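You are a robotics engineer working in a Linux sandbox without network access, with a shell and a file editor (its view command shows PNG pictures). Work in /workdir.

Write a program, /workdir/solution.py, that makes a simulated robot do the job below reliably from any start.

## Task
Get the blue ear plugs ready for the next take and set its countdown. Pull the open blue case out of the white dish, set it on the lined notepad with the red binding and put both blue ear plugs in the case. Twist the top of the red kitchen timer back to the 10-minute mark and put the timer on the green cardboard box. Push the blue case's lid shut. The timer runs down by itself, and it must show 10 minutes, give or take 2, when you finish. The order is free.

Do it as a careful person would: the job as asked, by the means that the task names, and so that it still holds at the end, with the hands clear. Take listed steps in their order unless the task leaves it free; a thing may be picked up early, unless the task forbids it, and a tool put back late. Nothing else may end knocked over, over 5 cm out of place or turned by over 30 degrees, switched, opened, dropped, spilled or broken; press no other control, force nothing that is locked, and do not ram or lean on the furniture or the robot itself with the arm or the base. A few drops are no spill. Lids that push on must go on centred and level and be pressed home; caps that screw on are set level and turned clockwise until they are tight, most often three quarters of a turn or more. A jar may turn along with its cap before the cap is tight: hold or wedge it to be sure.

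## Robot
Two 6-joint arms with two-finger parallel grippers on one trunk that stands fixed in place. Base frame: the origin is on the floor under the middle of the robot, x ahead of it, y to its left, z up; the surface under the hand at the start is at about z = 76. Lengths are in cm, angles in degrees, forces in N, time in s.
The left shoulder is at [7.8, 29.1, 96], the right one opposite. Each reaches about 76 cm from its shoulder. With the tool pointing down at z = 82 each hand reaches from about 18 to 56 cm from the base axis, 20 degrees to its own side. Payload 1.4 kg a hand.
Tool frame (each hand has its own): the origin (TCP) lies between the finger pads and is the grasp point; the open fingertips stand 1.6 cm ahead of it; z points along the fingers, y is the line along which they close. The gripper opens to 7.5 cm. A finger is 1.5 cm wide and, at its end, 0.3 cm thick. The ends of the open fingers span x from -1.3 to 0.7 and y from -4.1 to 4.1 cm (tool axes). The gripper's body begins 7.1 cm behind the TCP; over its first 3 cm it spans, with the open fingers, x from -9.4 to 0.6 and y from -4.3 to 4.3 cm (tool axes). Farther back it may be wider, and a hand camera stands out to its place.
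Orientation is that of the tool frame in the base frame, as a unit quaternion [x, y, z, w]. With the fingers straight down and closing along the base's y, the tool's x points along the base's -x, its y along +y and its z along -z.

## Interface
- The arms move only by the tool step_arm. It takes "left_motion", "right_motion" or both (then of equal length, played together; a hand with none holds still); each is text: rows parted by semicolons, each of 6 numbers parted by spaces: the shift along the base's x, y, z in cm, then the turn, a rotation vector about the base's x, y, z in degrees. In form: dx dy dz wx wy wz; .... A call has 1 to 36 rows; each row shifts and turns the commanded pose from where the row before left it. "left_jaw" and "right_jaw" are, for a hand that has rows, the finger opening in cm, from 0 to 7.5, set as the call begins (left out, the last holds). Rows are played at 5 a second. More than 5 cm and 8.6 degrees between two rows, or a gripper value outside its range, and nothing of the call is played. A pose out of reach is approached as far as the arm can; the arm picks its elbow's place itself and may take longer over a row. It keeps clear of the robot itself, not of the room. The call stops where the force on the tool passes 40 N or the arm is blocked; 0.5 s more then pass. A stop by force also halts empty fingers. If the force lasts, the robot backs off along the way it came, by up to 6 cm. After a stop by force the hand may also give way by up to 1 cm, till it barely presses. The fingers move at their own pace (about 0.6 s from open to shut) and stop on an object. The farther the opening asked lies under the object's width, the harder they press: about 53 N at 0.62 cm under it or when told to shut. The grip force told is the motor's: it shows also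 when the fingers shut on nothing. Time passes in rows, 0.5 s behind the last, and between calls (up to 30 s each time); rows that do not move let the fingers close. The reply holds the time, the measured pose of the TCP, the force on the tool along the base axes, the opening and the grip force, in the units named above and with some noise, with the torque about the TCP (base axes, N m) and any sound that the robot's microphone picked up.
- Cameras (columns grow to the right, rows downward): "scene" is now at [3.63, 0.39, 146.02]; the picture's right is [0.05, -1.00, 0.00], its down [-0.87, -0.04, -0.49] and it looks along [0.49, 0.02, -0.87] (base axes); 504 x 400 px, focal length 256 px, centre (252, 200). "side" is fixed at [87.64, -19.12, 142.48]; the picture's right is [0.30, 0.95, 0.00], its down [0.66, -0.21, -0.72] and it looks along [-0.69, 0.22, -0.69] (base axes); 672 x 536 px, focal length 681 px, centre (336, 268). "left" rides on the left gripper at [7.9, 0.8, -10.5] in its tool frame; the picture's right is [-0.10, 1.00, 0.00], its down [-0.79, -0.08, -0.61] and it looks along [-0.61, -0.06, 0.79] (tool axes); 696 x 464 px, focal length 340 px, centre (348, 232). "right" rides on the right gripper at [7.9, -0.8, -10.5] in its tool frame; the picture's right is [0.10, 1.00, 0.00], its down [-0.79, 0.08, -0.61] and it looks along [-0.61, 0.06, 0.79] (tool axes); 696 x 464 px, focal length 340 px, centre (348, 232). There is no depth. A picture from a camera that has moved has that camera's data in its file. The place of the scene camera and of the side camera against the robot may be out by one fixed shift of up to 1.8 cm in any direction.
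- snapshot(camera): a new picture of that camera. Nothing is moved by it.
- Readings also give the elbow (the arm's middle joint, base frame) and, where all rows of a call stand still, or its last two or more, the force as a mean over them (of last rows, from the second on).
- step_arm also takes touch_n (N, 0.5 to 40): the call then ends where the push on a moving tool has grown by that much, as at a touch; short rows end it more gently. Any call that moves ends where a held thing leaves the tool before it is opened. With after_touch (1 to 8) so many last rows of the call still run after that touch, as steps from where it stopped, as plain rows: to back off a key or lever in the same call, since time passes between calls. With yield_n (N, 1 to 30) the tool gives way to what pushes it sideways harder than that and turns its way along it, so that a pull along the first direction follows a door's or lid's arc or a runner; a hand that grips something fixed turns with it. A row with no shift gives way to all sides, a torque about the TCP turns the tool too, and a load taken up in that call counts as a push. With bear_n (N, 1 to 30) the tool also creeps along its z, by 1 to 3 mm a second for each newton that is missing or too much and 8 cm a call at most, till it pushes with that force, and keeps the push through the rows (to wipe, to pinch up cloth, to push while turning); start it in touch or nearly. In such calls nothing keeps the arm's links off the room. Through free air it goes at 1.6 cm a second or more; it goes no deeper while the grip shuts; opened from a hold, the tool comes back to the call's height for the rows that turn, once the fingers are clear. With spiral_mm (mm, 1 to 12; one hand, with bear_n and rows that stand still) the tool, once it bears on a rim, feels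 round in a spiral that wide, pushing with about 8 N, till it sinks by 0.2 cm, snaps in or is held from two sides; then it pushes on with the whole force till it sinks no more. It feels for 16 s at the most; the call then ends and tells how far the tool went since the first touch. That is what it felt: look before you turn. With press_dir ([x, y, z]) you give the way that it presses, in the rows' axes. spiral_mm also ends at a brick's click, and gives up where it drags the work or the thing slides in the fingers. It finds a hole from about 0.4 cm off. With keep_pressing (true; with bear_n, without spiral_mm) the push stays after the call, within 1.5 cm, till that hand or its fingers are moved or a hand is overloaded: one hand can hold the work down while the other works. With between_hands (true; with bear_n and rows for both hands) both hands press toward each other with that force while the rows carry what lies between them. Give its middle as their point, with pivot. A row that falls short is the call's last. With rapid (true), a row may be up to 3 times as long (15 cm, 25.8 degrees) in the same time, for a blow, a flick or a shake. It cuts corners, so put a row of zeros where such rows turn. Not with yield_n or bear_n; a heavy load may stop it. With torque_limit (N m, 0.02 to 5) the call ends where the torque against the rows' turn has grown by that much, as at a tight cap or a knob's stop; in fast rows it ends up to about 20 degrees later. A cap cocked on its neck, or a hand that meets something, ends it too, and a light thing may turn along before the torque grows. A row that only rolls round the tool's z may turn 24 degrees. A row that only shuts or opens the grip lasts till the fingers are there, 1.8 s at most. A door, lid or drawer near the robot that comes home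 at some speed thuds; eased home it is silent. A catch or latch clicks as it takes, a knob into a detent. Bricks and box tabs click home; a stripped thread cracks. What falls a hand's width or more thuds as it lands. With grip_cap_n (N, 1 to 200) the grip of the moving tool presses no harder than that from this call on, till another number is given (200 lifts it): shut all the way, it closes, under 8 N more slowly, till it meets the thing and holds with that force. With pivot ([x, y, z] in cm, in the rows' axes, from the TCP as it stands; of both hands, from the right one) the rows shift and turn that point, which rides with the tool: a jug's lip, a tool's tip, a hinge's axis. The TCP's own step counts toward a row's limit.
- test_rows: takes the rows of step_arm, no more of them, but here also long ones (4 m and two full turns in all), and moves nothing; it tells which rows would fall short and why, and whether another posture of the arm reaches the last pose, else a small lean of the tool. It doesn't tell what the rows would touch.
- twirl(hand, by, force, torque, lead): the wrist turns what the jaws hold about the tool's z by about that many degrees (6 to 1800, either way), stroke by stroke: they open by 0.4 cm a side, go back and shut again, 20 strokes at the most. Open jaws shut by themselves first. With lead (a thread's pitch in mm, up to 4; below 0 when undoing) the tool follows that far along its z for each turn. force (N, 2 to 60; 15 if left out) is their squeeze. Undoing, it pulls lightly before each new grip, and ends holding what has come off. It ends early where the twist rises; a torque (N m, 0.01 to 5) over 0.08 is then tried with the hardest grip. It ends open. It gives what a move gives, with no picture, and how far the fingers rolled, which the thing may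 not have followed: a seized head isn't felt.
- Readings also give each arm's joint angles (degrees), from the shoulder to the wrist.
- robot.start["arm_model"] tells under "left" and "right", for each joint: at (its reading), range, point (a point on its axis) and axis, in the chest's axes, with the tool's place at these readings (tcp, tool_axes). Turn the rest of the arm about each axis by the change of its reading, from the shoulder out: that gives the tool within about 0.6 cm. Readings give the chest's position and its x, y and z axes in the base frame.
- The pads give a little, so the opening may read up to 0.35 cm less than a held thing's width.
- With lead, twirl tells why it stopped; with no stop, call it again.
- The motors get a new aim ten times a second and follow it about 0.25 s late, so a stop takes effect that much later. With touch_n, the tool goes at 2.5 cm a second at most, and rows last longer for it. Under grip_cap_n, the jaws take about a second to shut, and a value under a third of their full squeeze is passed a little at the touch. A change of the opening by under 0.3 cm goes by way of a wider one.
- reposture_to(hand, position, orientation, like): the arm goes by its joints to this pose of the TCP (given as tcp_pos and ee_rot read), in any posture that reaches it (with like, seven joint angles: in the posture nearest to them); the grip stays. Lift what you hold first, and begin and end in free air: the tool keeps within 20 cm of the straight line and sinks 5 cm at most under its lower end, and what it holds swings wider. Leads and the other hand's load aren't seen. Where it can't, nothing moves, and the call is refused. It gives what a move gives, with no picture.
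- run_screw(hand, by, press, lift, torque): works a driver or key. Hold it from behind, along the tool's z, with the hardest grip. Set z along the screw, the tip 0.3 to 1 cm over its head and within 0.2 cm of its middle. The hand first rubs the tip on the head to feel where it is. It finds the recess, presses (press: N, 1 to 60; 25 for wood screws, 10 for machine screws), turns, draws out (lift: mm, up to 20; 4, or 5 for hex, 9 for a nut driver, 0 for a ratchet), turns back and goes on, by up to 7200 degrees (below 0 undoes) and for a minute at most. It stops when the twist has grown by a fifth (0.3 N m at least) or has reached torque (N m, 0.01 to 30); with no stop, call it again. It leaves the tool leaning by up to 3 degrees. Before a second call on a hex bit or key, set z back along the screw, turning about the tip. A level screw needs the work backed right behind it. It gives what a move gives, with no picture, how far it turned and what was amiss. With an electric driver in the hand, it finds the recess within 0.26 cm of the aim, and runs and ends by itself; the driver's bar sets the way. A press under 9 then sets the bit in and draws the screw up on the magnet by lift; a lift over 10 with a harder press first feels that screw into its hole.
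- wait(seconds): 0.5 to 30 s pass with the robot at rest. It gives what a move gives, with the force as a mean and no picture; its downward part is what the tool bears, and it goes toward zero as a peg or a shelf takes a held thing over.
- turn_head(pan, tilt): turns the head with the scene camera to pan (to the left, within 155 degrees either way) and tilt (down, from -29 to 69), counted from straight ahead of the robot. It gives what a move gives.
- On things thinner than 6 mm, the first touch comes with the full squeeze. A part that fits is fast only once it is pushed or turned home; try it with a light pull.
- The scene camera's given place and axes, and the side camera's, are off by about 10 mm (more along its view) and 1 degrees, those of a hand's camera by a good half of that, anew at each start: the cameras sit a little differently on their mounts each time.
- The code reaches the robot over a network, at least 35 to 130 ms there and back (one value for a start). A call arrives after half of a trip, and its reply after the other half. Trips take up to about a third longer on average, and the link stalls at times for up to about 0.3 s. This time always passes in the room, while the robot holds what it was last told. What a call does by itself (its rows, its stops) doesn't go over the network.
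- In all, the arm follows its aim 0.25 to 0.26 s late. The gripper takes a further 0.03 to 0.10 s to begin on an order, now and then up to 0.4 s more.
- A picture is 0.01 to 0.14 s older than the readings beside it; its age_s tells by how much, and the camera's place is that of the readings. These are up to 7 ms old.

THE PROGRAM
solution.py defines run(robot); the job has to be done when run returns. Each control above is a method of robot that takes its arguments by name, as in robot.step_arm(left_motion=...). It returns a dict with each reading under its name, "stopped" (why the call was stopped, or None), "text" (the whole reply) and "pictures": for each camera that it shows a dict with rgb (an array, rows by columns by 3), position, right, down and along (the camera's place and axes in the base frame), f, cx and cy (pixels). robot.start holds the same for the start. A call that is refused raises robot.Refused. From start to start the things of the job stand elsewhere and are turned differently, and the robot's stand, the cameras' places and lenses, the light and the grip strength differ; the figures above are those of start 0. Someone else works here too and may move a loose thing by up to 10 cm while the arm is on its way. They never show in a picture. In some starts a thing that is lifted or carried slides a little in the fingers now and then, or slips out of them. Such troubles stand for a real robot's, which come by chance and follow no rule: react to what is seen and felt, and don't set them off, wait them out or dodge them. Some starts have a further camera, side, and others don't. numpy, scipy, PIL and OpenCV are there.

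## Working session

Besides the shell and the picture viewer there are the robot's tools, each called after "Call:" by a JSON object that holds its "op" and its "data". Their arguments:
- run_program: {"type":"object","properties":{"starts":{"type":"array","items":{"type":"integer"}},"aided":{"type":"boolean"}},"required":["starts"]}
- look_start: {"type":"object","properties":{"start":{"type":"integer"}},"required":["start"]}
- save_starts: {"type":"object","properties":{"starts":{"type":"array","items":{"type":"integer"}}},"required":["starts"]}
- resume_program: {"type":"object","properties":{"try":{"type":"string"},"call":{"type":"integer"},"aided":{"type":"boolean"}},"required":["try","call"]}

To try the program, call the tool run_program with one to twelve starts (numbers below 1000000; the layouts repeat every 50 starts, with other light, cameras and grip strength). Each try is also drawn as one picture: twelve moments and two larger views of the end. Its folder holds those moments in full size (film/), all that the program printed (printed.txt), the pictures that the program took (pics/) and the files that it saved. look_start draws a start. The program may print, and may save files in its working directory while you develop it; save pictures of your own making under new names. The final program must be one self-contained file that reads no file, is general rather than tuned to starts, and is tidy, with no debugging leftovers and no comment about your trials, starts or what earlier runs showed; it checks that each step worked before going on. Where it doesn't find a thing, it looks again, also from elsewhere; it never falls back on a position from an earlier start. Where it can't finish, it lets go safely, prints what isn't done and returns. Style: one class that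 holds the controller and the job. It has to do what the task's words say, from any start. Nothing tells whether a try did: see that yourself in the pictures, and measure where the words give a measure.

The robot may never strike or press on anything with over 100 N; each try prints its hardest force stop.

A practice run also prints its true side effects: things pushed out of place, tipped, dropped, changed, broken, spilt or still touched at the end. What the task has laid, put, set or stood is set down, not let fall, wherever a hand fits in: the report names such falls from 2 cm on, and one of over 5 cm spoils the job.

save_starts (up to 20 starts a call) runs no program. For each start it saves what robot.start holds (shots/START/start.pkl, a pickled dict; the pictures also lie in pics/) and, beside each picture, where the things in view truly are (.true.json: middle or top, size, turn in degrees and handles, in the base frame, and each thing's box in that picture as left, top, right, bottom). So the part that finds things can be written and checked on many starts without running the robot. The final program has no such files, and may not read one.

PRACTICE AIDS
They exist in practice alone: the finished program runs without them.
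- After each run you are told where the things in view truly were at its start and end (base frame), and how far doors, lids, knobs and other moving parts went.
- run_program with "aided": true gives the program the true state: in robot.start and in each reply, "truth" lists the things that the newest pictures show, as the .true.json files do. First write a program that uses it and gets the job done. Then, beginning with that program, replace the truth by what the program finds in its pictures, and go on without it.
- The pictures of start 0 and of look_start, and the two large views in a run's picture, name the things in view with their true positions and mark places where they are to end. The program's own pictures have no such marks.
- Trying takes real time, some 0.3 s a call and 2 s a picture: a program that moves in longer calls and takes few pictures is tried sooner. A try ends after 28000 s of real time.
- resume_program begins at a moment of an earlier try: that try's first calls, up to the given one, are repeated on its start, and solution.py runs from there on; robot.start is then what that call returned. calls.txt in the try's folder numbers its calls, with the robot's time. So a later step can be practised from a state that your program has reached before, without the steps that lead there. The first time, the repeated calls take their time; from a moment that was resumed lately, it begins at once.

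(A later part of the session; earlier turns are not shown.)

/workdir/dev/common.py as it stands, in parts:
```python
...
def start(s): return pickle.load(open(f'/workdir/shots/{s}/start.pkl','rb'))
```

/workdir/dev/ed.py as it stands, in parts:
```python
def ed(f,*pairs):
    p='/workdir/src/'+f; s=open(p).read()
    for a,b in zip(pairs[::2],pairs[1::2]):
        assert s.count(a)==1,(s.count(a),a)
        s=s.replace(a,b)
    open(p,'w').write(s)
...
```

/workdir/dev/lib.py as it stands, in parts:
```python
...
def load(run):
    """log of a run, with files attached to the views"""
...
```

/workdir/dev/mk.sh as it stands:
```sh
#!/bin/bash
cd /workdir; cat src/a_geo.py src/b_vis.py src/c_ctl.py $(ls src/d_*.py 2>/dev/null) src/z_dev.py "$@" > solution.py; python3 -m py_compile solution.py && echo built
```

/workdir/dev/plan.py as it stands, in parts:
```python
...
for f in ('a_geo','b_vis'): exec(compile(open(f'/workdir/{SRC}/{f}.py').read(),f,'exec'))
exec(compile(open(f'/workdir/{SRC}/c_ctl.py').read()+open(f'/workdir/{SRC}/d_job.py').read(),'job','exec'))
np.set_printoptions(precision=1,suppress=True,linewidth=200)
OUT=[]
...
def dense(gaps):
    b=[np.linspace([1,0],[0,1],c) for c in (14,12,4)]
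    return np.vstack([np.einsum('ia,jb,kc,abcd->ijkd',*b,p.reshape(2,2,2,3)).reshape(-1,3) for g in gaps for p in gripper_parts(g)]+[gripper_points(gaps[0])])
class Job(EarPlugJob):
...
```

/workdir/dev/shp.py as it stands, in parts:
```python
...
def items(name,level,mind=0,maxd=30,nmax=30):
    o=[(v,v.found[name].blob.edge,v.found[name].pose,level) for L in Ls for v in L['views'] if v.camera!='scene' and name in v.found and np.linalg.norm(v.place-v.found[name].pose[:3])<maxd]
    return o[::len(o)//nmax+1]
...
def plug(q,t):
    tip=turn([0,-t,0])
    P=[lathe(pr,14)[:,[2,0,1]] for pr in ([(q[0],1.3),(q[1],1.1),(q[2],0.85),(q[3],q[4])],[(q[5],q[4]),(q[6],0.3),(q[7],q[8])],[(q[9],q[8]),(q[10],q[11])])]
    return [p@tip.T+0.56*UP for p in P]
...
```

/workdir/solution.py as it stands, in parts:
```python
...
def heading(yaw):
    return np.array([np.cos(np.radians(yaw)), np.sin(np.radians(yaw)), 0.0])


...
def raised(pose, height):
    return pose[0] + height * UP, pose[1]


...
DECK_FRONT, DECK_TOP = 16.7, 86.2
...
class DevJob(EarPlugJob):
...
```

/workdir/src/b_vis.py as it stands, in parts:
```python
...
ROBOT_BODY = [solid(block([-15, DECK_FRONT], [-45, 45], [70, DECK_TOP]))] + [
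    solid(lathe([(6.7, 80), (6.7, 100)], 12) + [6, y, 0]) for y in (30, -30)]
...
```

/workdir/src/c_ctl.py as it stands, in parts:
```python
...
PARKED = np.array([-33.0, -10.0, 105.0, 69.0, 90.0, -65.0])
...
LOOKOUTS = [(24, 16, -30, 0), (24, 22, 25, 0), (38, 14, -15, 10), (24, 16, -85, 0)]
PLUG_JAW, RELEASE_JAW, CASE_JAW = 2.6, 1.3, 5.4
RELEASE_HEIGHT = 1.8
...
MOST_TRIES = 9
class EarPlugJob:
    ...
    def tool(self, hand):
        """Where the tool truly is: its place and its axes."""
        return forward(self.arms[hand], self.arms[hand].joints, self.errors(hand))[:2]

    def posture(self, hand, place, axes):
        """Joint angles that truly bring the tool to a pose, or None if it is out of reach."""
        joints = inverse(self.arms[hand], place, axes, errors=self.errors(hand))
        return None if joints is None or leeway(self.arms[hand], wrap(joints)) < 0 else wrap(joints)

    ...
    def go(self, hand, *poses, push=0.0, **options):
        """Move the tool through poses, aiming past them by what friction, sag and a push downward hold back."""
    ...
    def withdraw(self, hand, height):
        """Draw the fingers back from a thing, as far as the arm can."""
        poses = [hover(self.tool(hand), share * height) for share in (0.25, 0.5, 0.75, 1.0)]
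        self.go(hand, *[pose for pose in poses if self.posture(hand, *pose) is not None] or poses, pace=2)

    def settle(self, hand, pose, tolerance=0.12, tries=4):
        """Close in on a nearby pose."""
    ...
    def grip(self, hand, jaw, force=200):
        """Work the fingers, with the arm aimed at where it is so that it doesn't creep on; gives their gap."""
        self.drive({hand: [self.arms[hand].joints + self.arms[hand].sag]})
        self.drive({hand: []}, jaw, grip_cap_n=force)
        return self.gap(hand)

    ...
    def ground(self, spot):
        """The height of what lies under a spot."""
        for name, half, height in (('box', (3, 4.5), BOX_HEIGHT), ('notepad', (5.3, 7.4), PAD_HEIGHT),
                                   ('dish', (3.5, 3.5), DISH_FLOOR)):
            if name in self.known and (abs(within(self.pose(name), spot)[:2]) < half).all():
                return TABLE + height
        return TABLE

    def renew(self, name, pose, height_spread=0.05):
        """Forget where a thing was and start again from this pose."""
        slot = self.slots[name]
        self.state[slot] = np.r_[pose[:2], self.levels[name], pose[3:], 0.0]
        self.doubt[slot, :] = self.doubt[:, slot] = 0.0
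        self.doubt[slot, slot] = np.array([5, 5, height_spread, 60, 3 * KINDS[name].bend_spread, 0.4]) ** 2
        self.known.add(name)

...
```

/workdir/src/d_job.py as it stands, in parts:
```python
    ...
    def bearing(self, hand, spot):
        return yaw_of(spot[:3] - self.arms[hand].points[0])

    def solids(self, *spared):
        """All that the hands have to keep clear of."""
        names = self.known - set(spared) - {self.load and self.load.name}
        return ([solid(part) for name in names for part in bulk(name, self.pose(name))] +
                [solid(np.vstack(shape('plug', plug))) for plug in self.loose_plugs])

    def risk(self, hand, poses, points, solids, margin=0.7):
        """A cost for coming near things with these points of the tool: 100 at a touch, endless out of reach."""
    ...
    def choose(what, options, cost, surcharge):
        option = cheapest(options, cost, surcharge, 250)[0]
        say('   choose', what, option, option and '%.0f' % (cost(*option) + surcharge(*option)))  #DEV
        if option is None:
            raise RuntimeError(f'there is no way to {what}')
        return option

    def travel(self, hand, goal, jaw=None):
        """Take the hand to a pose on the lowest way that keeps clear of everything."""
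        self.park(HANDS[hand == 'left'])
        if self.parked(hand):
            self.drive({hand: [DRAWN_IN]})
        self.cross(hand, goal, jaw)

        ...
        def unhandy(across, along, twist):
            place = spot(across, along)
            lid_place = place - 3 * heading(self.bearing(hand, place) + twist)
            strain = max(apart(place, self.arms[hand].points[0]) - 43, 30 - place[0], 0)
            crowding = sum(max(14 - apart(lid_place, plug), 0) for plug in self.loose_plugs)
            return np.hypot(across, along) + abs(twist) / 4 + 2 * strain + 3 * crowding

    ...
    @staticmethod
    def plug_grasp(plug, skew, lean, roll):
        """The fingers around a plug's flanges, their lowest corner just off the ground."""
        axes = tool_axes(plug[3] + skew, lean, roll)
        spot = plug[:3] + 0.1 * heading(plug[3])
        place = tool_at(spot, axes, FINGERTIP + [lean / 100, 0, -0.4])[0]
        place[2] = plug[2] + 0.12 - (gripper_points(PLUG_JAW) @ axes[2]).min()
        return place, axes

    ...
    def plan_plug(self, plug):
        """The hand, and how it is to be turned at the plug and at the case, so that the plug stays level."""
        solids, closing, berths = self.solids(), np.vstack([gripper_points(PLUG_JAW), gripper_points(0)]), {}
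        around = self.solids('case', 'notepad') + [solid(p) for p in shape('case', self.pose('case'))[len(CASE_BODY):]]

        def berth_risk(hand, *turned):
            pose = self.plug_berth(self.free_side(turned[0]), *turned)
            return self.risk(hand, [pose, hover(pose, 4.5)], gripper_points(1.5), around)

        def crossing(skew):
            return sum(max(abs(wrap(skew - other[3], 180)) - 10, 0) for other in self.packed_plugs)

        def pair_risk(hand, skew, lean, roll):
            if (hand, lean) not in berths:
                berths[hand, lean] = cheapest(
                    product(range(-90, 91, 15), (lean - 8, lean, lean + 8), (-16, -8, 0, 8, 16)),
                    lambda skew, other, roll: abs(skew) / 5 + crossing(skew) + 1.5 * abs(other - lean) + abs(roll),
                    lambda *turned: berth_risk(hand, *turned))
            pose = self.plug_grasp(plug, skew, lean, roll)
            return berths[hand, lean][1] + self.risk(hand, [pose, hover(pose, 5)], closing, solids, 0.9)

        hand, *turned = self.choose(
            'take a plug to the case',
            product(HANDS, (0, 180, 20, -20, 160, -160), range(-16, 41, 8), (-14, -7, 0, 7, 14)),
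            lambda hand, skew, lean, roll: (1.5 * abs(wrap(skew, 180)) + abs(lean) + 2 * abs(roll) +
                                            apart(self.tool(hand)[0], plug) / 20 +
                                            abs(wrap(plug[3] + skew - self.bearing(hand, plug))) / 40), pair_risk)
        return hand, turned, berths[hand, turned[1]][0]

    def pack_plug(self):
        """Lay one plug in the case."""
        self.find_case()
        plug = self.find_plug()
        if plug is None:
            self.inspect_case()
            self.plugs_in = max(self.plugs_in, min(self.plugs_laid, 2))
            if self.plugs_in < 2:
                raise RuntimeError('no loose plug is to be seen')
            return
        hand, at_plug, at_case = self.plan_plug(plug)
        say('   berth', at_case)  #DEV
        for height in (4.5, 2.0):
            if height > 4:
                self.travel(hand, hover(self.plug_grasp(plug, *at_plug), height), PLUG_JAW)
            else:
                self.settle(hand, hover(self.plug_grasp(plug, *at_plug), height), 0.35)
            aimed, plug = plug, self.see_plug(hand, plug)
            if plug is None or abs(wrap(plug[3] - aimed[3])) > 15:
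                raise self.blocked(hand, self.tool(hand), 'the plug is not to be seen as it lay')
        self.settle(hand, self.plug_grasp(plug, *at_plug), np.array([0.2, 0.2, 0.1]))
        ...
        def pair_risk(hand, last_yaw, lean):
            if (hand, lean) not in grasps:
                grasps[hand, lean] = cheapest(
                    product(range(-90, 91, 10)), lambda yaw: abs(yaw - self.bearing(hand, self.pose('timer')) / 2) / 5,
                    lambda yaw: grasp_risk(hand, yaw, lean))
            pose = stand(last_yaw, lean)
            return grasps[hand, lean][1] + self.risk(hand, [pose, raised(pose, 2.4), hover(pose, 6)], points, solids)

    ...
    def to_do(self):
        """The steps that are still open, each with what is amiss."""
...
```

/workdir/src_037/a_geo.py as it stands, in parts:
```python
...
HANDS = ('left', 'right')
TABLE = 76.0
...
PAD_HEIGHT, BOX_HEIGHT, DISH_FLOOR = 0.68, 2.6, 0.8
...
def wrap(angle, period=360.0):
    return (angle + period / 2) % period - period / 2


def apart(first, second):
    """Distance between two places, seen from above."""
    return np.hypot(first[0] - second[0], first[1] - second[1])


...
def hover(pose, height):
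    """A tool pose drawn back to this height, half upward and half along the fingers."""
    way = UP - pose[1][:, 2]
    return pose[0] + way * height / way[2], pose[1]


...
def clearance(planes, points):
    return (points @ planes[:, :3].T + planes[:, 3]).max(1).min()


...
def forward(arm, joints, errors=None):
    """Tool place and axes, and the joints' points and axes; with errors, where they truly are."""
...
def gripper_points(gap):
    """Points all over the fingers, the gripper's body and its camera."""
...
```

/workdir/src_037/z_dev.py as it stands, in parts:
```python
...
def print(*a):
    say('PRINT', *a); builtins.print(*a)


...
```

```bash
cd /workdir/dev && cat t_probe2.py; python3 t_probe2.py | head -70
```

```text
from lib import *
import re
out,arms=pickle.load(open('/workdir/runs/035_start47/probe.pkl','rb'))
T={}
for hand,p,yaw,lean,z,t in out:
    m=re.search(r'short: row (\d+).*\(row \d+: ([^;]*); short by ([\d.]+)',t)
    a=tool_axes(yaw,lean)
    xm=next((23.5-d for d in np.arange(-4,9,0.1) if min(clearance(s,gripper_points(2.6)@a.T+p-[d,0,0]) for s in ROBOT_BODY)<0),0)
    if m: x=23.5-0.25*(int(m[1])-3)+float(m[3]); s='%4.1f%s' % (x,' ' if 'body' in m[2] else '*') if int(m[1])>2 else '  -- '
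    else: s='free '
    T.setdefault((hand,yaw),{})[lean,z]=s+'(%4.1f)'%xm
for k,v in T.items(): print('%5s %4d'%k,' | '.join(' '.join(v.get((l,z),' '*11) for z in (76.3,78.3,80.8)) for l in (-24,-16,-8,0)))
 left -120 25.8 (27.3) 25.8 (27.3) 25.6 (26.9) | 25.3 (26.7) 25.3 (26.4) 24.9 (26.1) | 25.0 (25.9) 24.9 (25.8) 22.8 (24.9) | 24.4 (25.3) 24.1 (25.3) 21.4 (23.0)
 left -105 23.4 (24.6) 23.4 (24.6) 23.4 (24.3) | 23.2 (24.3) 23.2 (24.1) 22.8 (23.9) | 23.0 (23.8) 22.9 (23.7) 21.5 (22.8) | 22.8 (23.5) 22.5 (23.5) 20.4 (21.6)
 left  -90 20.8 (21.3) 20.8 (21.3) 20.8 (21.3) | 20.8 (21.3) 20.8 (21.3) 20.2 (21.3) | 20.8 (21.3) 20.6 (21.3) 19.8 (20.4) | 20.8 (21.3) 20.2 (21.3) 19.4 (19.7)
 left  -75 19.5 (20.5) 19.5 (20.5) 18.9 (19.4) | 19.9 (20.7) 19.9 (20.7) 19.1 (19.5) | 20.1 (21.0) 20.1 (21.0) 19.2 (19.6) | 20.4 (21.3) 20.4 (21.3) 19.4 (19.8)
 left  -60 18.6 (19.4) 18.6 (19.4) 18.2 (18.7) | 19.1 (19.9) 19.1 (19.9) 18.6 (19.0) | 19.6 (20.5) 19.6 (20.5) 18.9 (19.3) | 20.1 (22.0) 20.1 (21.0) 19.2 (19.7)
 left  -45 17.6 (18.2) 17.8 (18.2) 18.1 (18.2) | 18.2 (18.9) 18.2 (18.9) 18.1 (18.4) | 18.9 (19.7) 18.9 (19.7) 18.5 (18.9) | 19.6 (23.7) 19.6 (20.4) 18.9 (19.4)
 left  -30 17.1 (18.0) 17.6 (18.0) 17.9 (18.0) | 17.4 (18.0) 17.6 (18.0) 17.9 (18.0) | 18.1 (18.7) 18.1 (18.7) 17.9 (18.2) | 19.0 (25.0) 19.0 (19.6) 18.6 (18.8)
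 left  -15 16.5 (17.7) 17.1 (17.7) 17.6 (17.7) | 16.9 (17.7) 17.4 (17.7) 17.6 (17.7) | 17.4 (17.7) 17.4 (17.7) 17.1 (17.7) | 18.1 (25.8) 18.1 (18.6) 17.1 (18.2)
 left    0 16.0 (17.3) 16.8 (17.3) 17.1 (17.3) | 16.4 (17.3) 17.0 (17.3) 17.1 (17.3) | 16.8 (17.3) 17.1 (17.3) 17.1 (17.3) | 17.2 (26.1) 17.2 (17.4) 17.1 (17.4)
 left   15 16.5 (17.7) 17.2 (17.7) 17.6 (17.7) | 16.9 (17.7) 17.4 (17.7) 17.6 (17.7) | 17.4 (17.7) 17.4 (17.7) 17.1 (17.7) | 18.1 (25.8) 18.1 (18.6) 17.1 (18.2)
 left   30 17.1 (18.0) 17.6 (18.0) 17.8 (18.0) | 17.4 (18.0) 17.8 (18.0) 17.9 (18.0) | 18.1 (18.7) 18.1 (18.7) 17.9 (18.2) | 18.9 (25.0) 18.9 (19.6) 18.6 (18.8)
 left   45 17.6 (18.2) 17.8 (18.2) 18.1 (18.2) | 18.2 (18.9) 18.2 (18.9) 18.1 (18.4) | 18.8 (19.7) 18.8 (19.7) 18.5 (18.9) | 19.6 (23.7) 19.5 (20.4) 19.1 (19.4)
 left   60 18.6 (19.4) 18.6 (19.4) 18.4 (18.7) | 19.0 (19.9) 19.0 (19.9) 18.6 (19.0) | 19.6 (20.5) 19.6 (20.5) 18.9 (19.3) | 20.2 (22.0) 20.0 (21.0) 19.4 (19.7)
 left   75 19.6 (20.5) 19.5 (20.5) 18.9 (19.4) | 19.9 (20.7) 19.8 (20.7) 19.1 (19.5) | 20.3 (21.0) 19.9 (21.0) 19.2 (19.6) | 21.8*(21.3) 21.8*(21.3) 21.8*(19.8)
right  -60 21.0*(19.4) 21.0*(19.4) 21.0*(18.7) | 22.1*(19.9) 22.1*(19.9) 22.1*(19.0) |                                     |                                    
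right  -45 17.8 (18.2) 18.0 (18.2) 18.4 (18.2) | 18.4 (18.9) 18.4 (18.9) 18.3 (18.4) | 19.1 (19.7) 19.1 (19.7) 18.8 (18.9) | 19.8 (23.7) 19.8 (20.4) 19.4 (19.4)
right  -30 17.1 (18.0) 17.6 (18.0) 18.1 (18.0) | 17.6 (18.0) 17.8 (18.0) 18.1 (18.0) | 18.3 (18.7) 18.3 (18.7) 18.2 (18.2) | 19.1 (25.0) 19.1 (19.6) 18.9 (18.8)
right  -15 16.6 (17.7) 17.2 (17.7) 17.9 (17.7) | 17.1 (17.7) 17.4 (17.7) 17.8 (17.7) | 17.6 (17.7) 17.6 (17.7) 17.8 (17.7) | 18.3 (25.8) 18.3 (18.6) 18.2 (18.2)
right    0 16.1 (17.3) 16.9 (17.3) 17.4 (17.3) | 16.5 (17.3) 17.1 (17.3) 17.4 (17.3) | 17.0 (17.3) 17.2 (17.3) 17.4 (17.3) | 17.4 (26.1) 17.4 (17.4) 17.4 (17.4)
right   15                                     | 17.1 (17.7) 17.4 (17.7) 17.8 (17.7) | 17.6 (17.7) 17.6 (17.7) 17.8 (17.7) | 18.4 (25.8) 18.4 (18.6) 18.2 (18.2)
right   30                                     |                                     | 18.3 (18.7) 18.3 (18.7) 18.2 (18.2) | 19.2 (25.0) 19.2 (19.6) 18.9 (18.8)
right   45                                     |                                     | 19.2 (19.7) 19.2 (19.7) 18.9 (18.9) | 19.9 (23.7) 19.9 (20.4) 19.3 (19.4)
right   60                                     |                                     | 19.8 (20.5) 19.9 (20.5) 19.2 (19.3) | 20.3 (22.0) 20.3 (21.0) 19.8 (19.7)
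right   75                                     |                                     | 20.3 (21.0) 20.3 (21.0) 19.6 (19.6) | 20.6 (21.3) 20.6 (21.3) 19.9 (19.8)
right   90                                     |                                     | 20.9 (21.3) 20.9 (21.3) 20.1 (20.4) | 20.9 (21.3) 20.6 (21.3) 19.8 (19.7)
right  105                                     | 23.4 (24.3)                         | 23.2 (23.8) 23.1 (23.7) 22.4 (22.8) | 22.9 (23.5) 22.6 (23.5) 20.9 (21.6)
right  120                                     | 25.6 (26.7) 25.6 (26.4)   -- (26.1) | 25.2 (25.9) 25.2 (25.8) 24.0 (24.9) | 24.6 (25.3) 24.4 (25.3) 21.9 (23.0)
```

```bash
cd /workdir && grep -h -A14 "choose take a plug to the case ('[a-z]*', -\?\(20\|160\)," runs/03[0-9]_start*/out.txt | grep -c "choose take a plug"; python3 - <<'E'
import glob,re
for f in sorted(glob.glob('/workdir/runs/03*_start*/out.txt')):
    c=None
    for l in open(f):
        if 'choose take a plug' in l: c=l.strip()[31:]
        if 'RELEASE' in l and c and not re.search(r"', (0|180),",c): print(f.split('/')[-2],c,re.sub(r'\s+',' ',l.strip())[8:])
E
```

```text
16
031_start17 ('left', 160, -8, 7) 74 side -0.5 est [ 0.01 -0.48 1.86] true [-0.14 -0. 0.7 ] yaw 178 tilt 19
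031_start358 ('left', -160, -16, -7) 65 side 0.5 est [0. 0.42 1.9 ] true [0.25 0.37 2. ] yaw 174 tilt 10
034_start147 ('right', -20, -8, 0) 55 side -0.5 est [ 0.02 -0.62 1.69] true [0. 0.14 0.7 ] yaw 2 tilt 19
034_start197 ('left', -20, -8, 0) 73 side -0.5 est [ 0.05 -0.59 1.87] true [ 0.16 -0.51 2.1 ] yaw 4 tilt 20
034_start247 ('left', -20, -8, 0) 58 side -0.5 est [ 0. -0.65 1.77] true [-0.07 0.35 0.7 ] yaw 1 tilt 19
034_start297 ('left', -20, -8, 0) 64 side -0.5 est [ 0.08 -0.56 1.91] true [-0.03 0.5 0.7 ] yaw -1 tilt 19
034_start47 ('left', -20, -8, 0) 60 side -0.5 est [ 0.05 -0.52 1.93] true [0.04 0.36 0.7 ] yaw 3 tilt 21
034_start97 ('left', -20, -8, 0) 85 side -0.5 est [ 0.15 -0.56 2.01] true [0.21 0.4 0.7 ] yaw 11 tilt 56
039_start717 ('left', 160, -8, 14) 80 side -0.5 est [-0.03 -0.51 1.75] true [0.16 0.27 0.7 ] yaw 177 tilt 19
039_start767 ('left', 160, -8, 0) 53 side -0.5 est [ 0.01 -0.54 1.63] true [0.18 0.09 0.7 ] yaw 169 tilt 54
```

```bash
cd /workdir && rm -rf src_039 && cp -r src src_039 && cd dev && python3 - <<'E'
from ed import *
ed('d_job.py',
'''    def plug_grasp(plug, skew, lean, roll):
        """The fingers around a plug's flanges, their lowest corner just off the ground."""''',
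'''    def plug_grasp(plug, skew, lean, roll, ahead):
        """The fingers around a plug's flanges or a little ahead of them, their lowest corner just off the ground."""''',
"FINGERTIP + [lean / 100, 0, -0.4])[0]", "FINGERTIP + [ahead + lean / 100, 0, -0.4])[0]",
"        def pair_risk(hand, skew, lean, roll):", "        def pair_risk(hand, skew, lean, roll, ahead):",
"            pose = self.plug_grasp(plug, skew, lean, roll)\n", "            pose = self.plug_grasp(plug, skew, lean, roll, ahead)\n",
"""(-14, -7, 0, 7, 14)),
            lambda hand, skew, lean, roll: (1.5 * abs(wrap(skew, 180)) + abs(lean) + 2 * abs(roll) +
                                            apart(self.tool(hand)[0], plug) / 20 +
                                            abs(wrap(plug[3] + skew - self.bearing(hand, plug))) / 40), pair_risk)
""",
"""(-14, -7, 0, 7, 14), (0, 0.6)),
            unhandy, pair_risk)
""",
"""        hand, *turned = self.choose(
            'take a plug""",
"""        def unhandy(hand, skew, lean, roll, ahead):
            return (1.5 * abs(wrap(skew, 180)) + abs(lean) + 2 * abs(roll) + 25 * ahead +
                    apart(self.tool(hand)[0], plug) / 20 + abs(wrap(plug[3] + skew - self.bearing(hand, plug))) / 40)

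        hand, *turned = self.choose(
            'take a plug""")
E
cat > t_deck.py <<'E'
from plan import *
import glob
D=sorted(glob.glob('/workdir/runs/03[1-9]_start*/log.pkl'))
def one(k):
    r=np.random.default_rng(k); f='/workdir/runs/039_start847/log.pkl' if k==0 else D[k*7%len(D)]
    L=pickle.load(open(f,'rb')); j=Job(SimpleNamespace(start=start(0),Refused=KeyError))
    for h in HANDS: j.state[j.slots[h][:17]]=L['state'][L['slots'][h][:17]]; j.arms[h].joints=PARKED
    j.levels['case']=TABLE+PAD_HEIGHT
    for n,p in dict(case=[34.4,3.8,0,138,120],notepad=[32.8,5.8,0,176,0],timer=[36,-15,0,0,0],dish=[50,9,0,0,0],box=[54.4,-13.3,0,-20,0]).items(): j.renew(n,np.array(p,float))
    p=np.array([18.3,10.2,76,33 if k<int(os.environ.get('N',20)) else r.uniform(-180,180),-4]); t=time.process_time()
    try: h,a,b=j.plan_plug(p)
    except RuntimeError: return (k,-9,round(p[3]),'none')
    c=[]
    for z in (0,2,4.5):
        told,tR=forward(j.arms[h],j.posture(h,*hover(j.plug_grasp(p,*a),z)))[:2]; c.append(clearance(ROBOT_BODY[0],gripper_points(2.6)@tR.T+told))
    pl,R=j.plug_grasp(p,*a)
    return (k,round(min(c),2),round(p[3]),h,a,b,OUT[-1][-1],round(min(clearance(s,dense([2.6])@R.T+pl) for s in j.solids()),1),round(time.process_time()-t,1))
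if __name__=='__main__':
    for x in Pool(2).map(one,range(int(sys.argv[1]),int(sys.argv[2]))): print(*x)
E
SRC=src_039 python3 t_deck.py 0 12; echo; python3 t_deck.py 0 12; echo; python3 t_deck.py 20 44
```

```text
0 -0.29 33 left [-20, 0, 14] (0, 0, 0) 237 1.5 7.2
1 0.51 33 right [-20, -8, 0] (0, -8, 0) 61 1.7 3.4
2 0.37 33 right [-20, -8, 0] (0, -8, 0) 78 1.7 6.0
3 0.55 33 right [-20, -16, 0] (0, -16, 0) 65 1.3 4.3
4 0.37 33 left [-20, -16, 0] (-45, -16, 0) 93 1.3 6.3
5 0.31 33 right [-20, -8, 0] (0, -8, 0) 85 1.7 5.8
6 0.87 33 left [0, -16, 0] (-45, -16, 0) 29 2.1 1.0
7 0.41 33 left [-20, -8, 0] (0, -8, 0) 71 1.7 4.6
8 0.49 33 left [-20, -8, 0] (0, -8, 0) 62 1.7 3.7
9 0.48 33 left [-20, -16, 0] (-45, -16, 0) 80 1.3 5.5
10 0.06 33 left [-20, -8, 0] (0, -8, 0) 129 1.7 6.2
11 0.04 33 right [-20, -8, 0] (0, -8, 0) 134 1.7 6.0

0 0.14 33 left [-20, -8, 0, 0.6] (0, -8, 0) 129 1.5 13.6
1 0.51 33 right [-20, -8, 0, 0] (0, -8, 0) 61 1.7 4.8
2 0.76 33 right [-20, -8, 0, 0.6] (0, -8, 0) 60 1.5 5.6
3 0.57 33 left [0, -16, 0, 0.6] (30, -16, 0) 55 1.9 3.9
4 0.65 33 right [-20, -8, 0, 0.6] (0, -8, 0) 65 1.5 5.9
5 0.71 33 left [-20, -8, 0, 0.6] (0, -8, 0) 61 1.5 4.6
6 0.87 33 left [0, -16, 0, 0] (-45, -16, 0) 29 2.1 1.2
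7 0.48 33 left [0, -16, 0, 0.6] (-45, -16, 0) 66 1.9 6.2
8 0.57 33 left [0, -16, 0, 0.6] (-45, -16, 0) 57 1.9 4.9
9 0.48 33 left [0, -16, 0, 0.6] (-45, -16, 0) 66 1.9 6.8
10 0.63 33 left [-20, -8, 0, 0.6] (0, -8, 0) 66 1.5 6.5
11 0.61 33 right [-20, -8, 0, 0.6] (0, -8, 0) 68 1.5 6.7

20 -0.18 -79 left [20, -16, -14, 0.6] (-45, -16, 0) 243 1.9 12.0
21 0.58 101 left [-160, -16, -14, 0.6] (-45, -16, 0) 113 1.9 9.0
22 0.94 -48 left [20, -16, 0, 0.6] (-45, -16, 0) 74 0.7 7.2
23 0.16 70 left [-20, -16, 14, 0.6] (-45, -16, 0) 169 1.8 12.9
24 0.54 -61 right [20, -16, 0, 0.6] (0, -16, 0) 89 0.7 8.4
25 0.46 -122 left [160, -16, 7, 0.6] (-45, -16, 0) 112 1.9 11.2
26 0.86 -3 left [0, -8, 0, 0.6] (0, -8, 0) 27 1.2 0.8
27 0.41 71 left [-20, -16, 14, 0.6] (15, -16, 0) 126 2.0 9.6
28 0.7 127 left [-160, -8, -7, 0.6] (0, -8, 0) 75 1.3 6.1
29 0.7 -162 right [180, -8, 0, 0] (0, -8, 0) 17 2.1 0.4
30 -9 -95 none
31 0.6 145 right [-160, -8, 0, 0.6] (0, -8, 0) 69 1.7 6.0
32 0.03 -122 left [160, -8, 14, 0.6] (0, -8, 0) 179 2.4 10.8
33 0.47 -20 right [0, -8, 0, 0] (0, -8, 0) 36 1.8 1.7
34 0.9 -179 left [180, -8, 0, 0.6] (0, -8, 0) 26 1.1 1.0
35 -9 -58 none
36 0.15 -115 right [160, -16, 14, 0.6] (0, -16, 0) 168 1.8 9.8
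37 -9 73 none
38 0.58 -5 right [0, -8, 0, 0] (0, -8, 0) 26 1.6 0.9
39 0.86 1 right [0, -8, 0, 0.6] (0, -8, 0) 28 1.1 1.1
40 0.22 83 left [-20, -16, 14, 0.6] (-45, -16, 0) 161 2.7 10.7
41 0.47 163 left [180, -8, 0, 0.6] (0, -8, 0) 49 1.6 3.3
42 0.01 99 right [20, 40, 14, 0] (0, 32, 0) 213 1.5 8.6
43 0.1 55 right [-20, -8, 14, 0.6] (0, -8, 0) 165 2.3 12.4
```

```bash
cd /workdir && cp src_039/d_job.py src/d_job.py && cd dev && python3 - <<'E'
from ed import *
ed('d_job.py',
'''    def pack_plug(self):
''',
'''    def draw_out(self, plug):
        """Drag a plug away from the robot's deck. However it lies, the hand fits in only with its flat side back."""
        solids, points = self.solids(), np.vstack([gripper_points(DRAGGING_JAW), gripper_points(0)])

        def pinch(yaw, lean, ahead, way=0):
            return self.plug_grasp(np.r_[plug[:3] + ahead * heading(way), yaw], 0, lean, 0)

        def drag_risk(hand, yaw, lean, ahead, length, way):
            poses = [hover(pinch(yaw, lean, ahead), 4.5), pinch(yaw, lean, ahead), pinch(yaw, lean, length + 2, way)]
            return self.risk(hand, poses, points, solids, 0.9)

        hand, yaw, lean, ahead, length, way = self.choose(
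            'draw a plug out', product(HANDS, (0, 10, -10), (-8, -14), (0, 0.4), (5, 3.5, 2), (0, 35, -35)),
            lambda hand, yaw, lean, ahead, length, way: (abs(wrap(yaw - plug[3], 180)) / 4 + abs(lean + 12) +
                                                         25 * ahead + 5 * (5 - length) + abs(way) / 7), drag_risk)
        self.travel(hand, hover(pinch(yaw, lean, ahead + 1), 4.5), DRAGGING_JAW)
        self.settle(hand, hover(pinch(yaw, lean, ahead), 2), 0.35)
        self.settle(hand, pinch(yaw, lean, ahead), np.array([0.2, 0.2, 0.1]))
        if self.grip(hand, 0, 5) > 0.3:
            self.go(hand, raised(pinch(yaw, lean, length, way), 0.2), pace=1)
        self.grip(hand, DRAGGING_JAW)
        self.withdraw(hand, 5)
        self.loose_plugs.insert(0, np.r_[plug[:3] + length / 2 * heading(way), plug[3:]])

    def pack_plug(self):
''',
'''            return
        hand, at_plug, at_case = self.plan_plug(plug)
''',
'''            return
        if plug[0] < DECK_FRONT + 2.8:
            return self.draw_out(plug)
        hand, at_plug, at_case = self.plan_plug(plug)
''')
ed('c_ctl.py',"PLUG_JAW, RELEASE_JAW, CASE_JAW = 2.6, 1.3, 5.4","PLUG_JAW, DRAGGING_JAW, RELEASE_JAW, CASE_JAW = 2.6, 4.0, 1.3, 5.4")
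E
cat > x_near.py <<'E'


def _only(self):
    return next((s for s in self.to_do() if self.tries[s] < MOST_TRIES and s.__name__ in ('move_case', 'pack_plug', 'shut_lid')), None)
DevJob.next_step = _only
E
./mk.sh dev/x_near.py; cd ..; sed -i 's/if plug\[0\] < DECK_FRONT + 2.8:/if plug[0] < DECK_FRONT + 2.8 or (plug[0] < 23.2 and not hasattr(self, "did")):/; s/^        solids, points = self.solids(), np.vstack(\[gripper_points(DRAGGING_JAW).*/&; self.did = 1/' solution.py; grep -n "did" solution.py | grep -v "did not"
```

```text
built
1243:        solids, points = self.solids(), np.vstack([gripper_points(DRAGGING_JAW), gripper_points(0)]); self.did = 1
1275:        if plug[0] < DECK_FRONT + 2.8 or (plug[0] < 23.2 and not hasattr(self, "did")):
```

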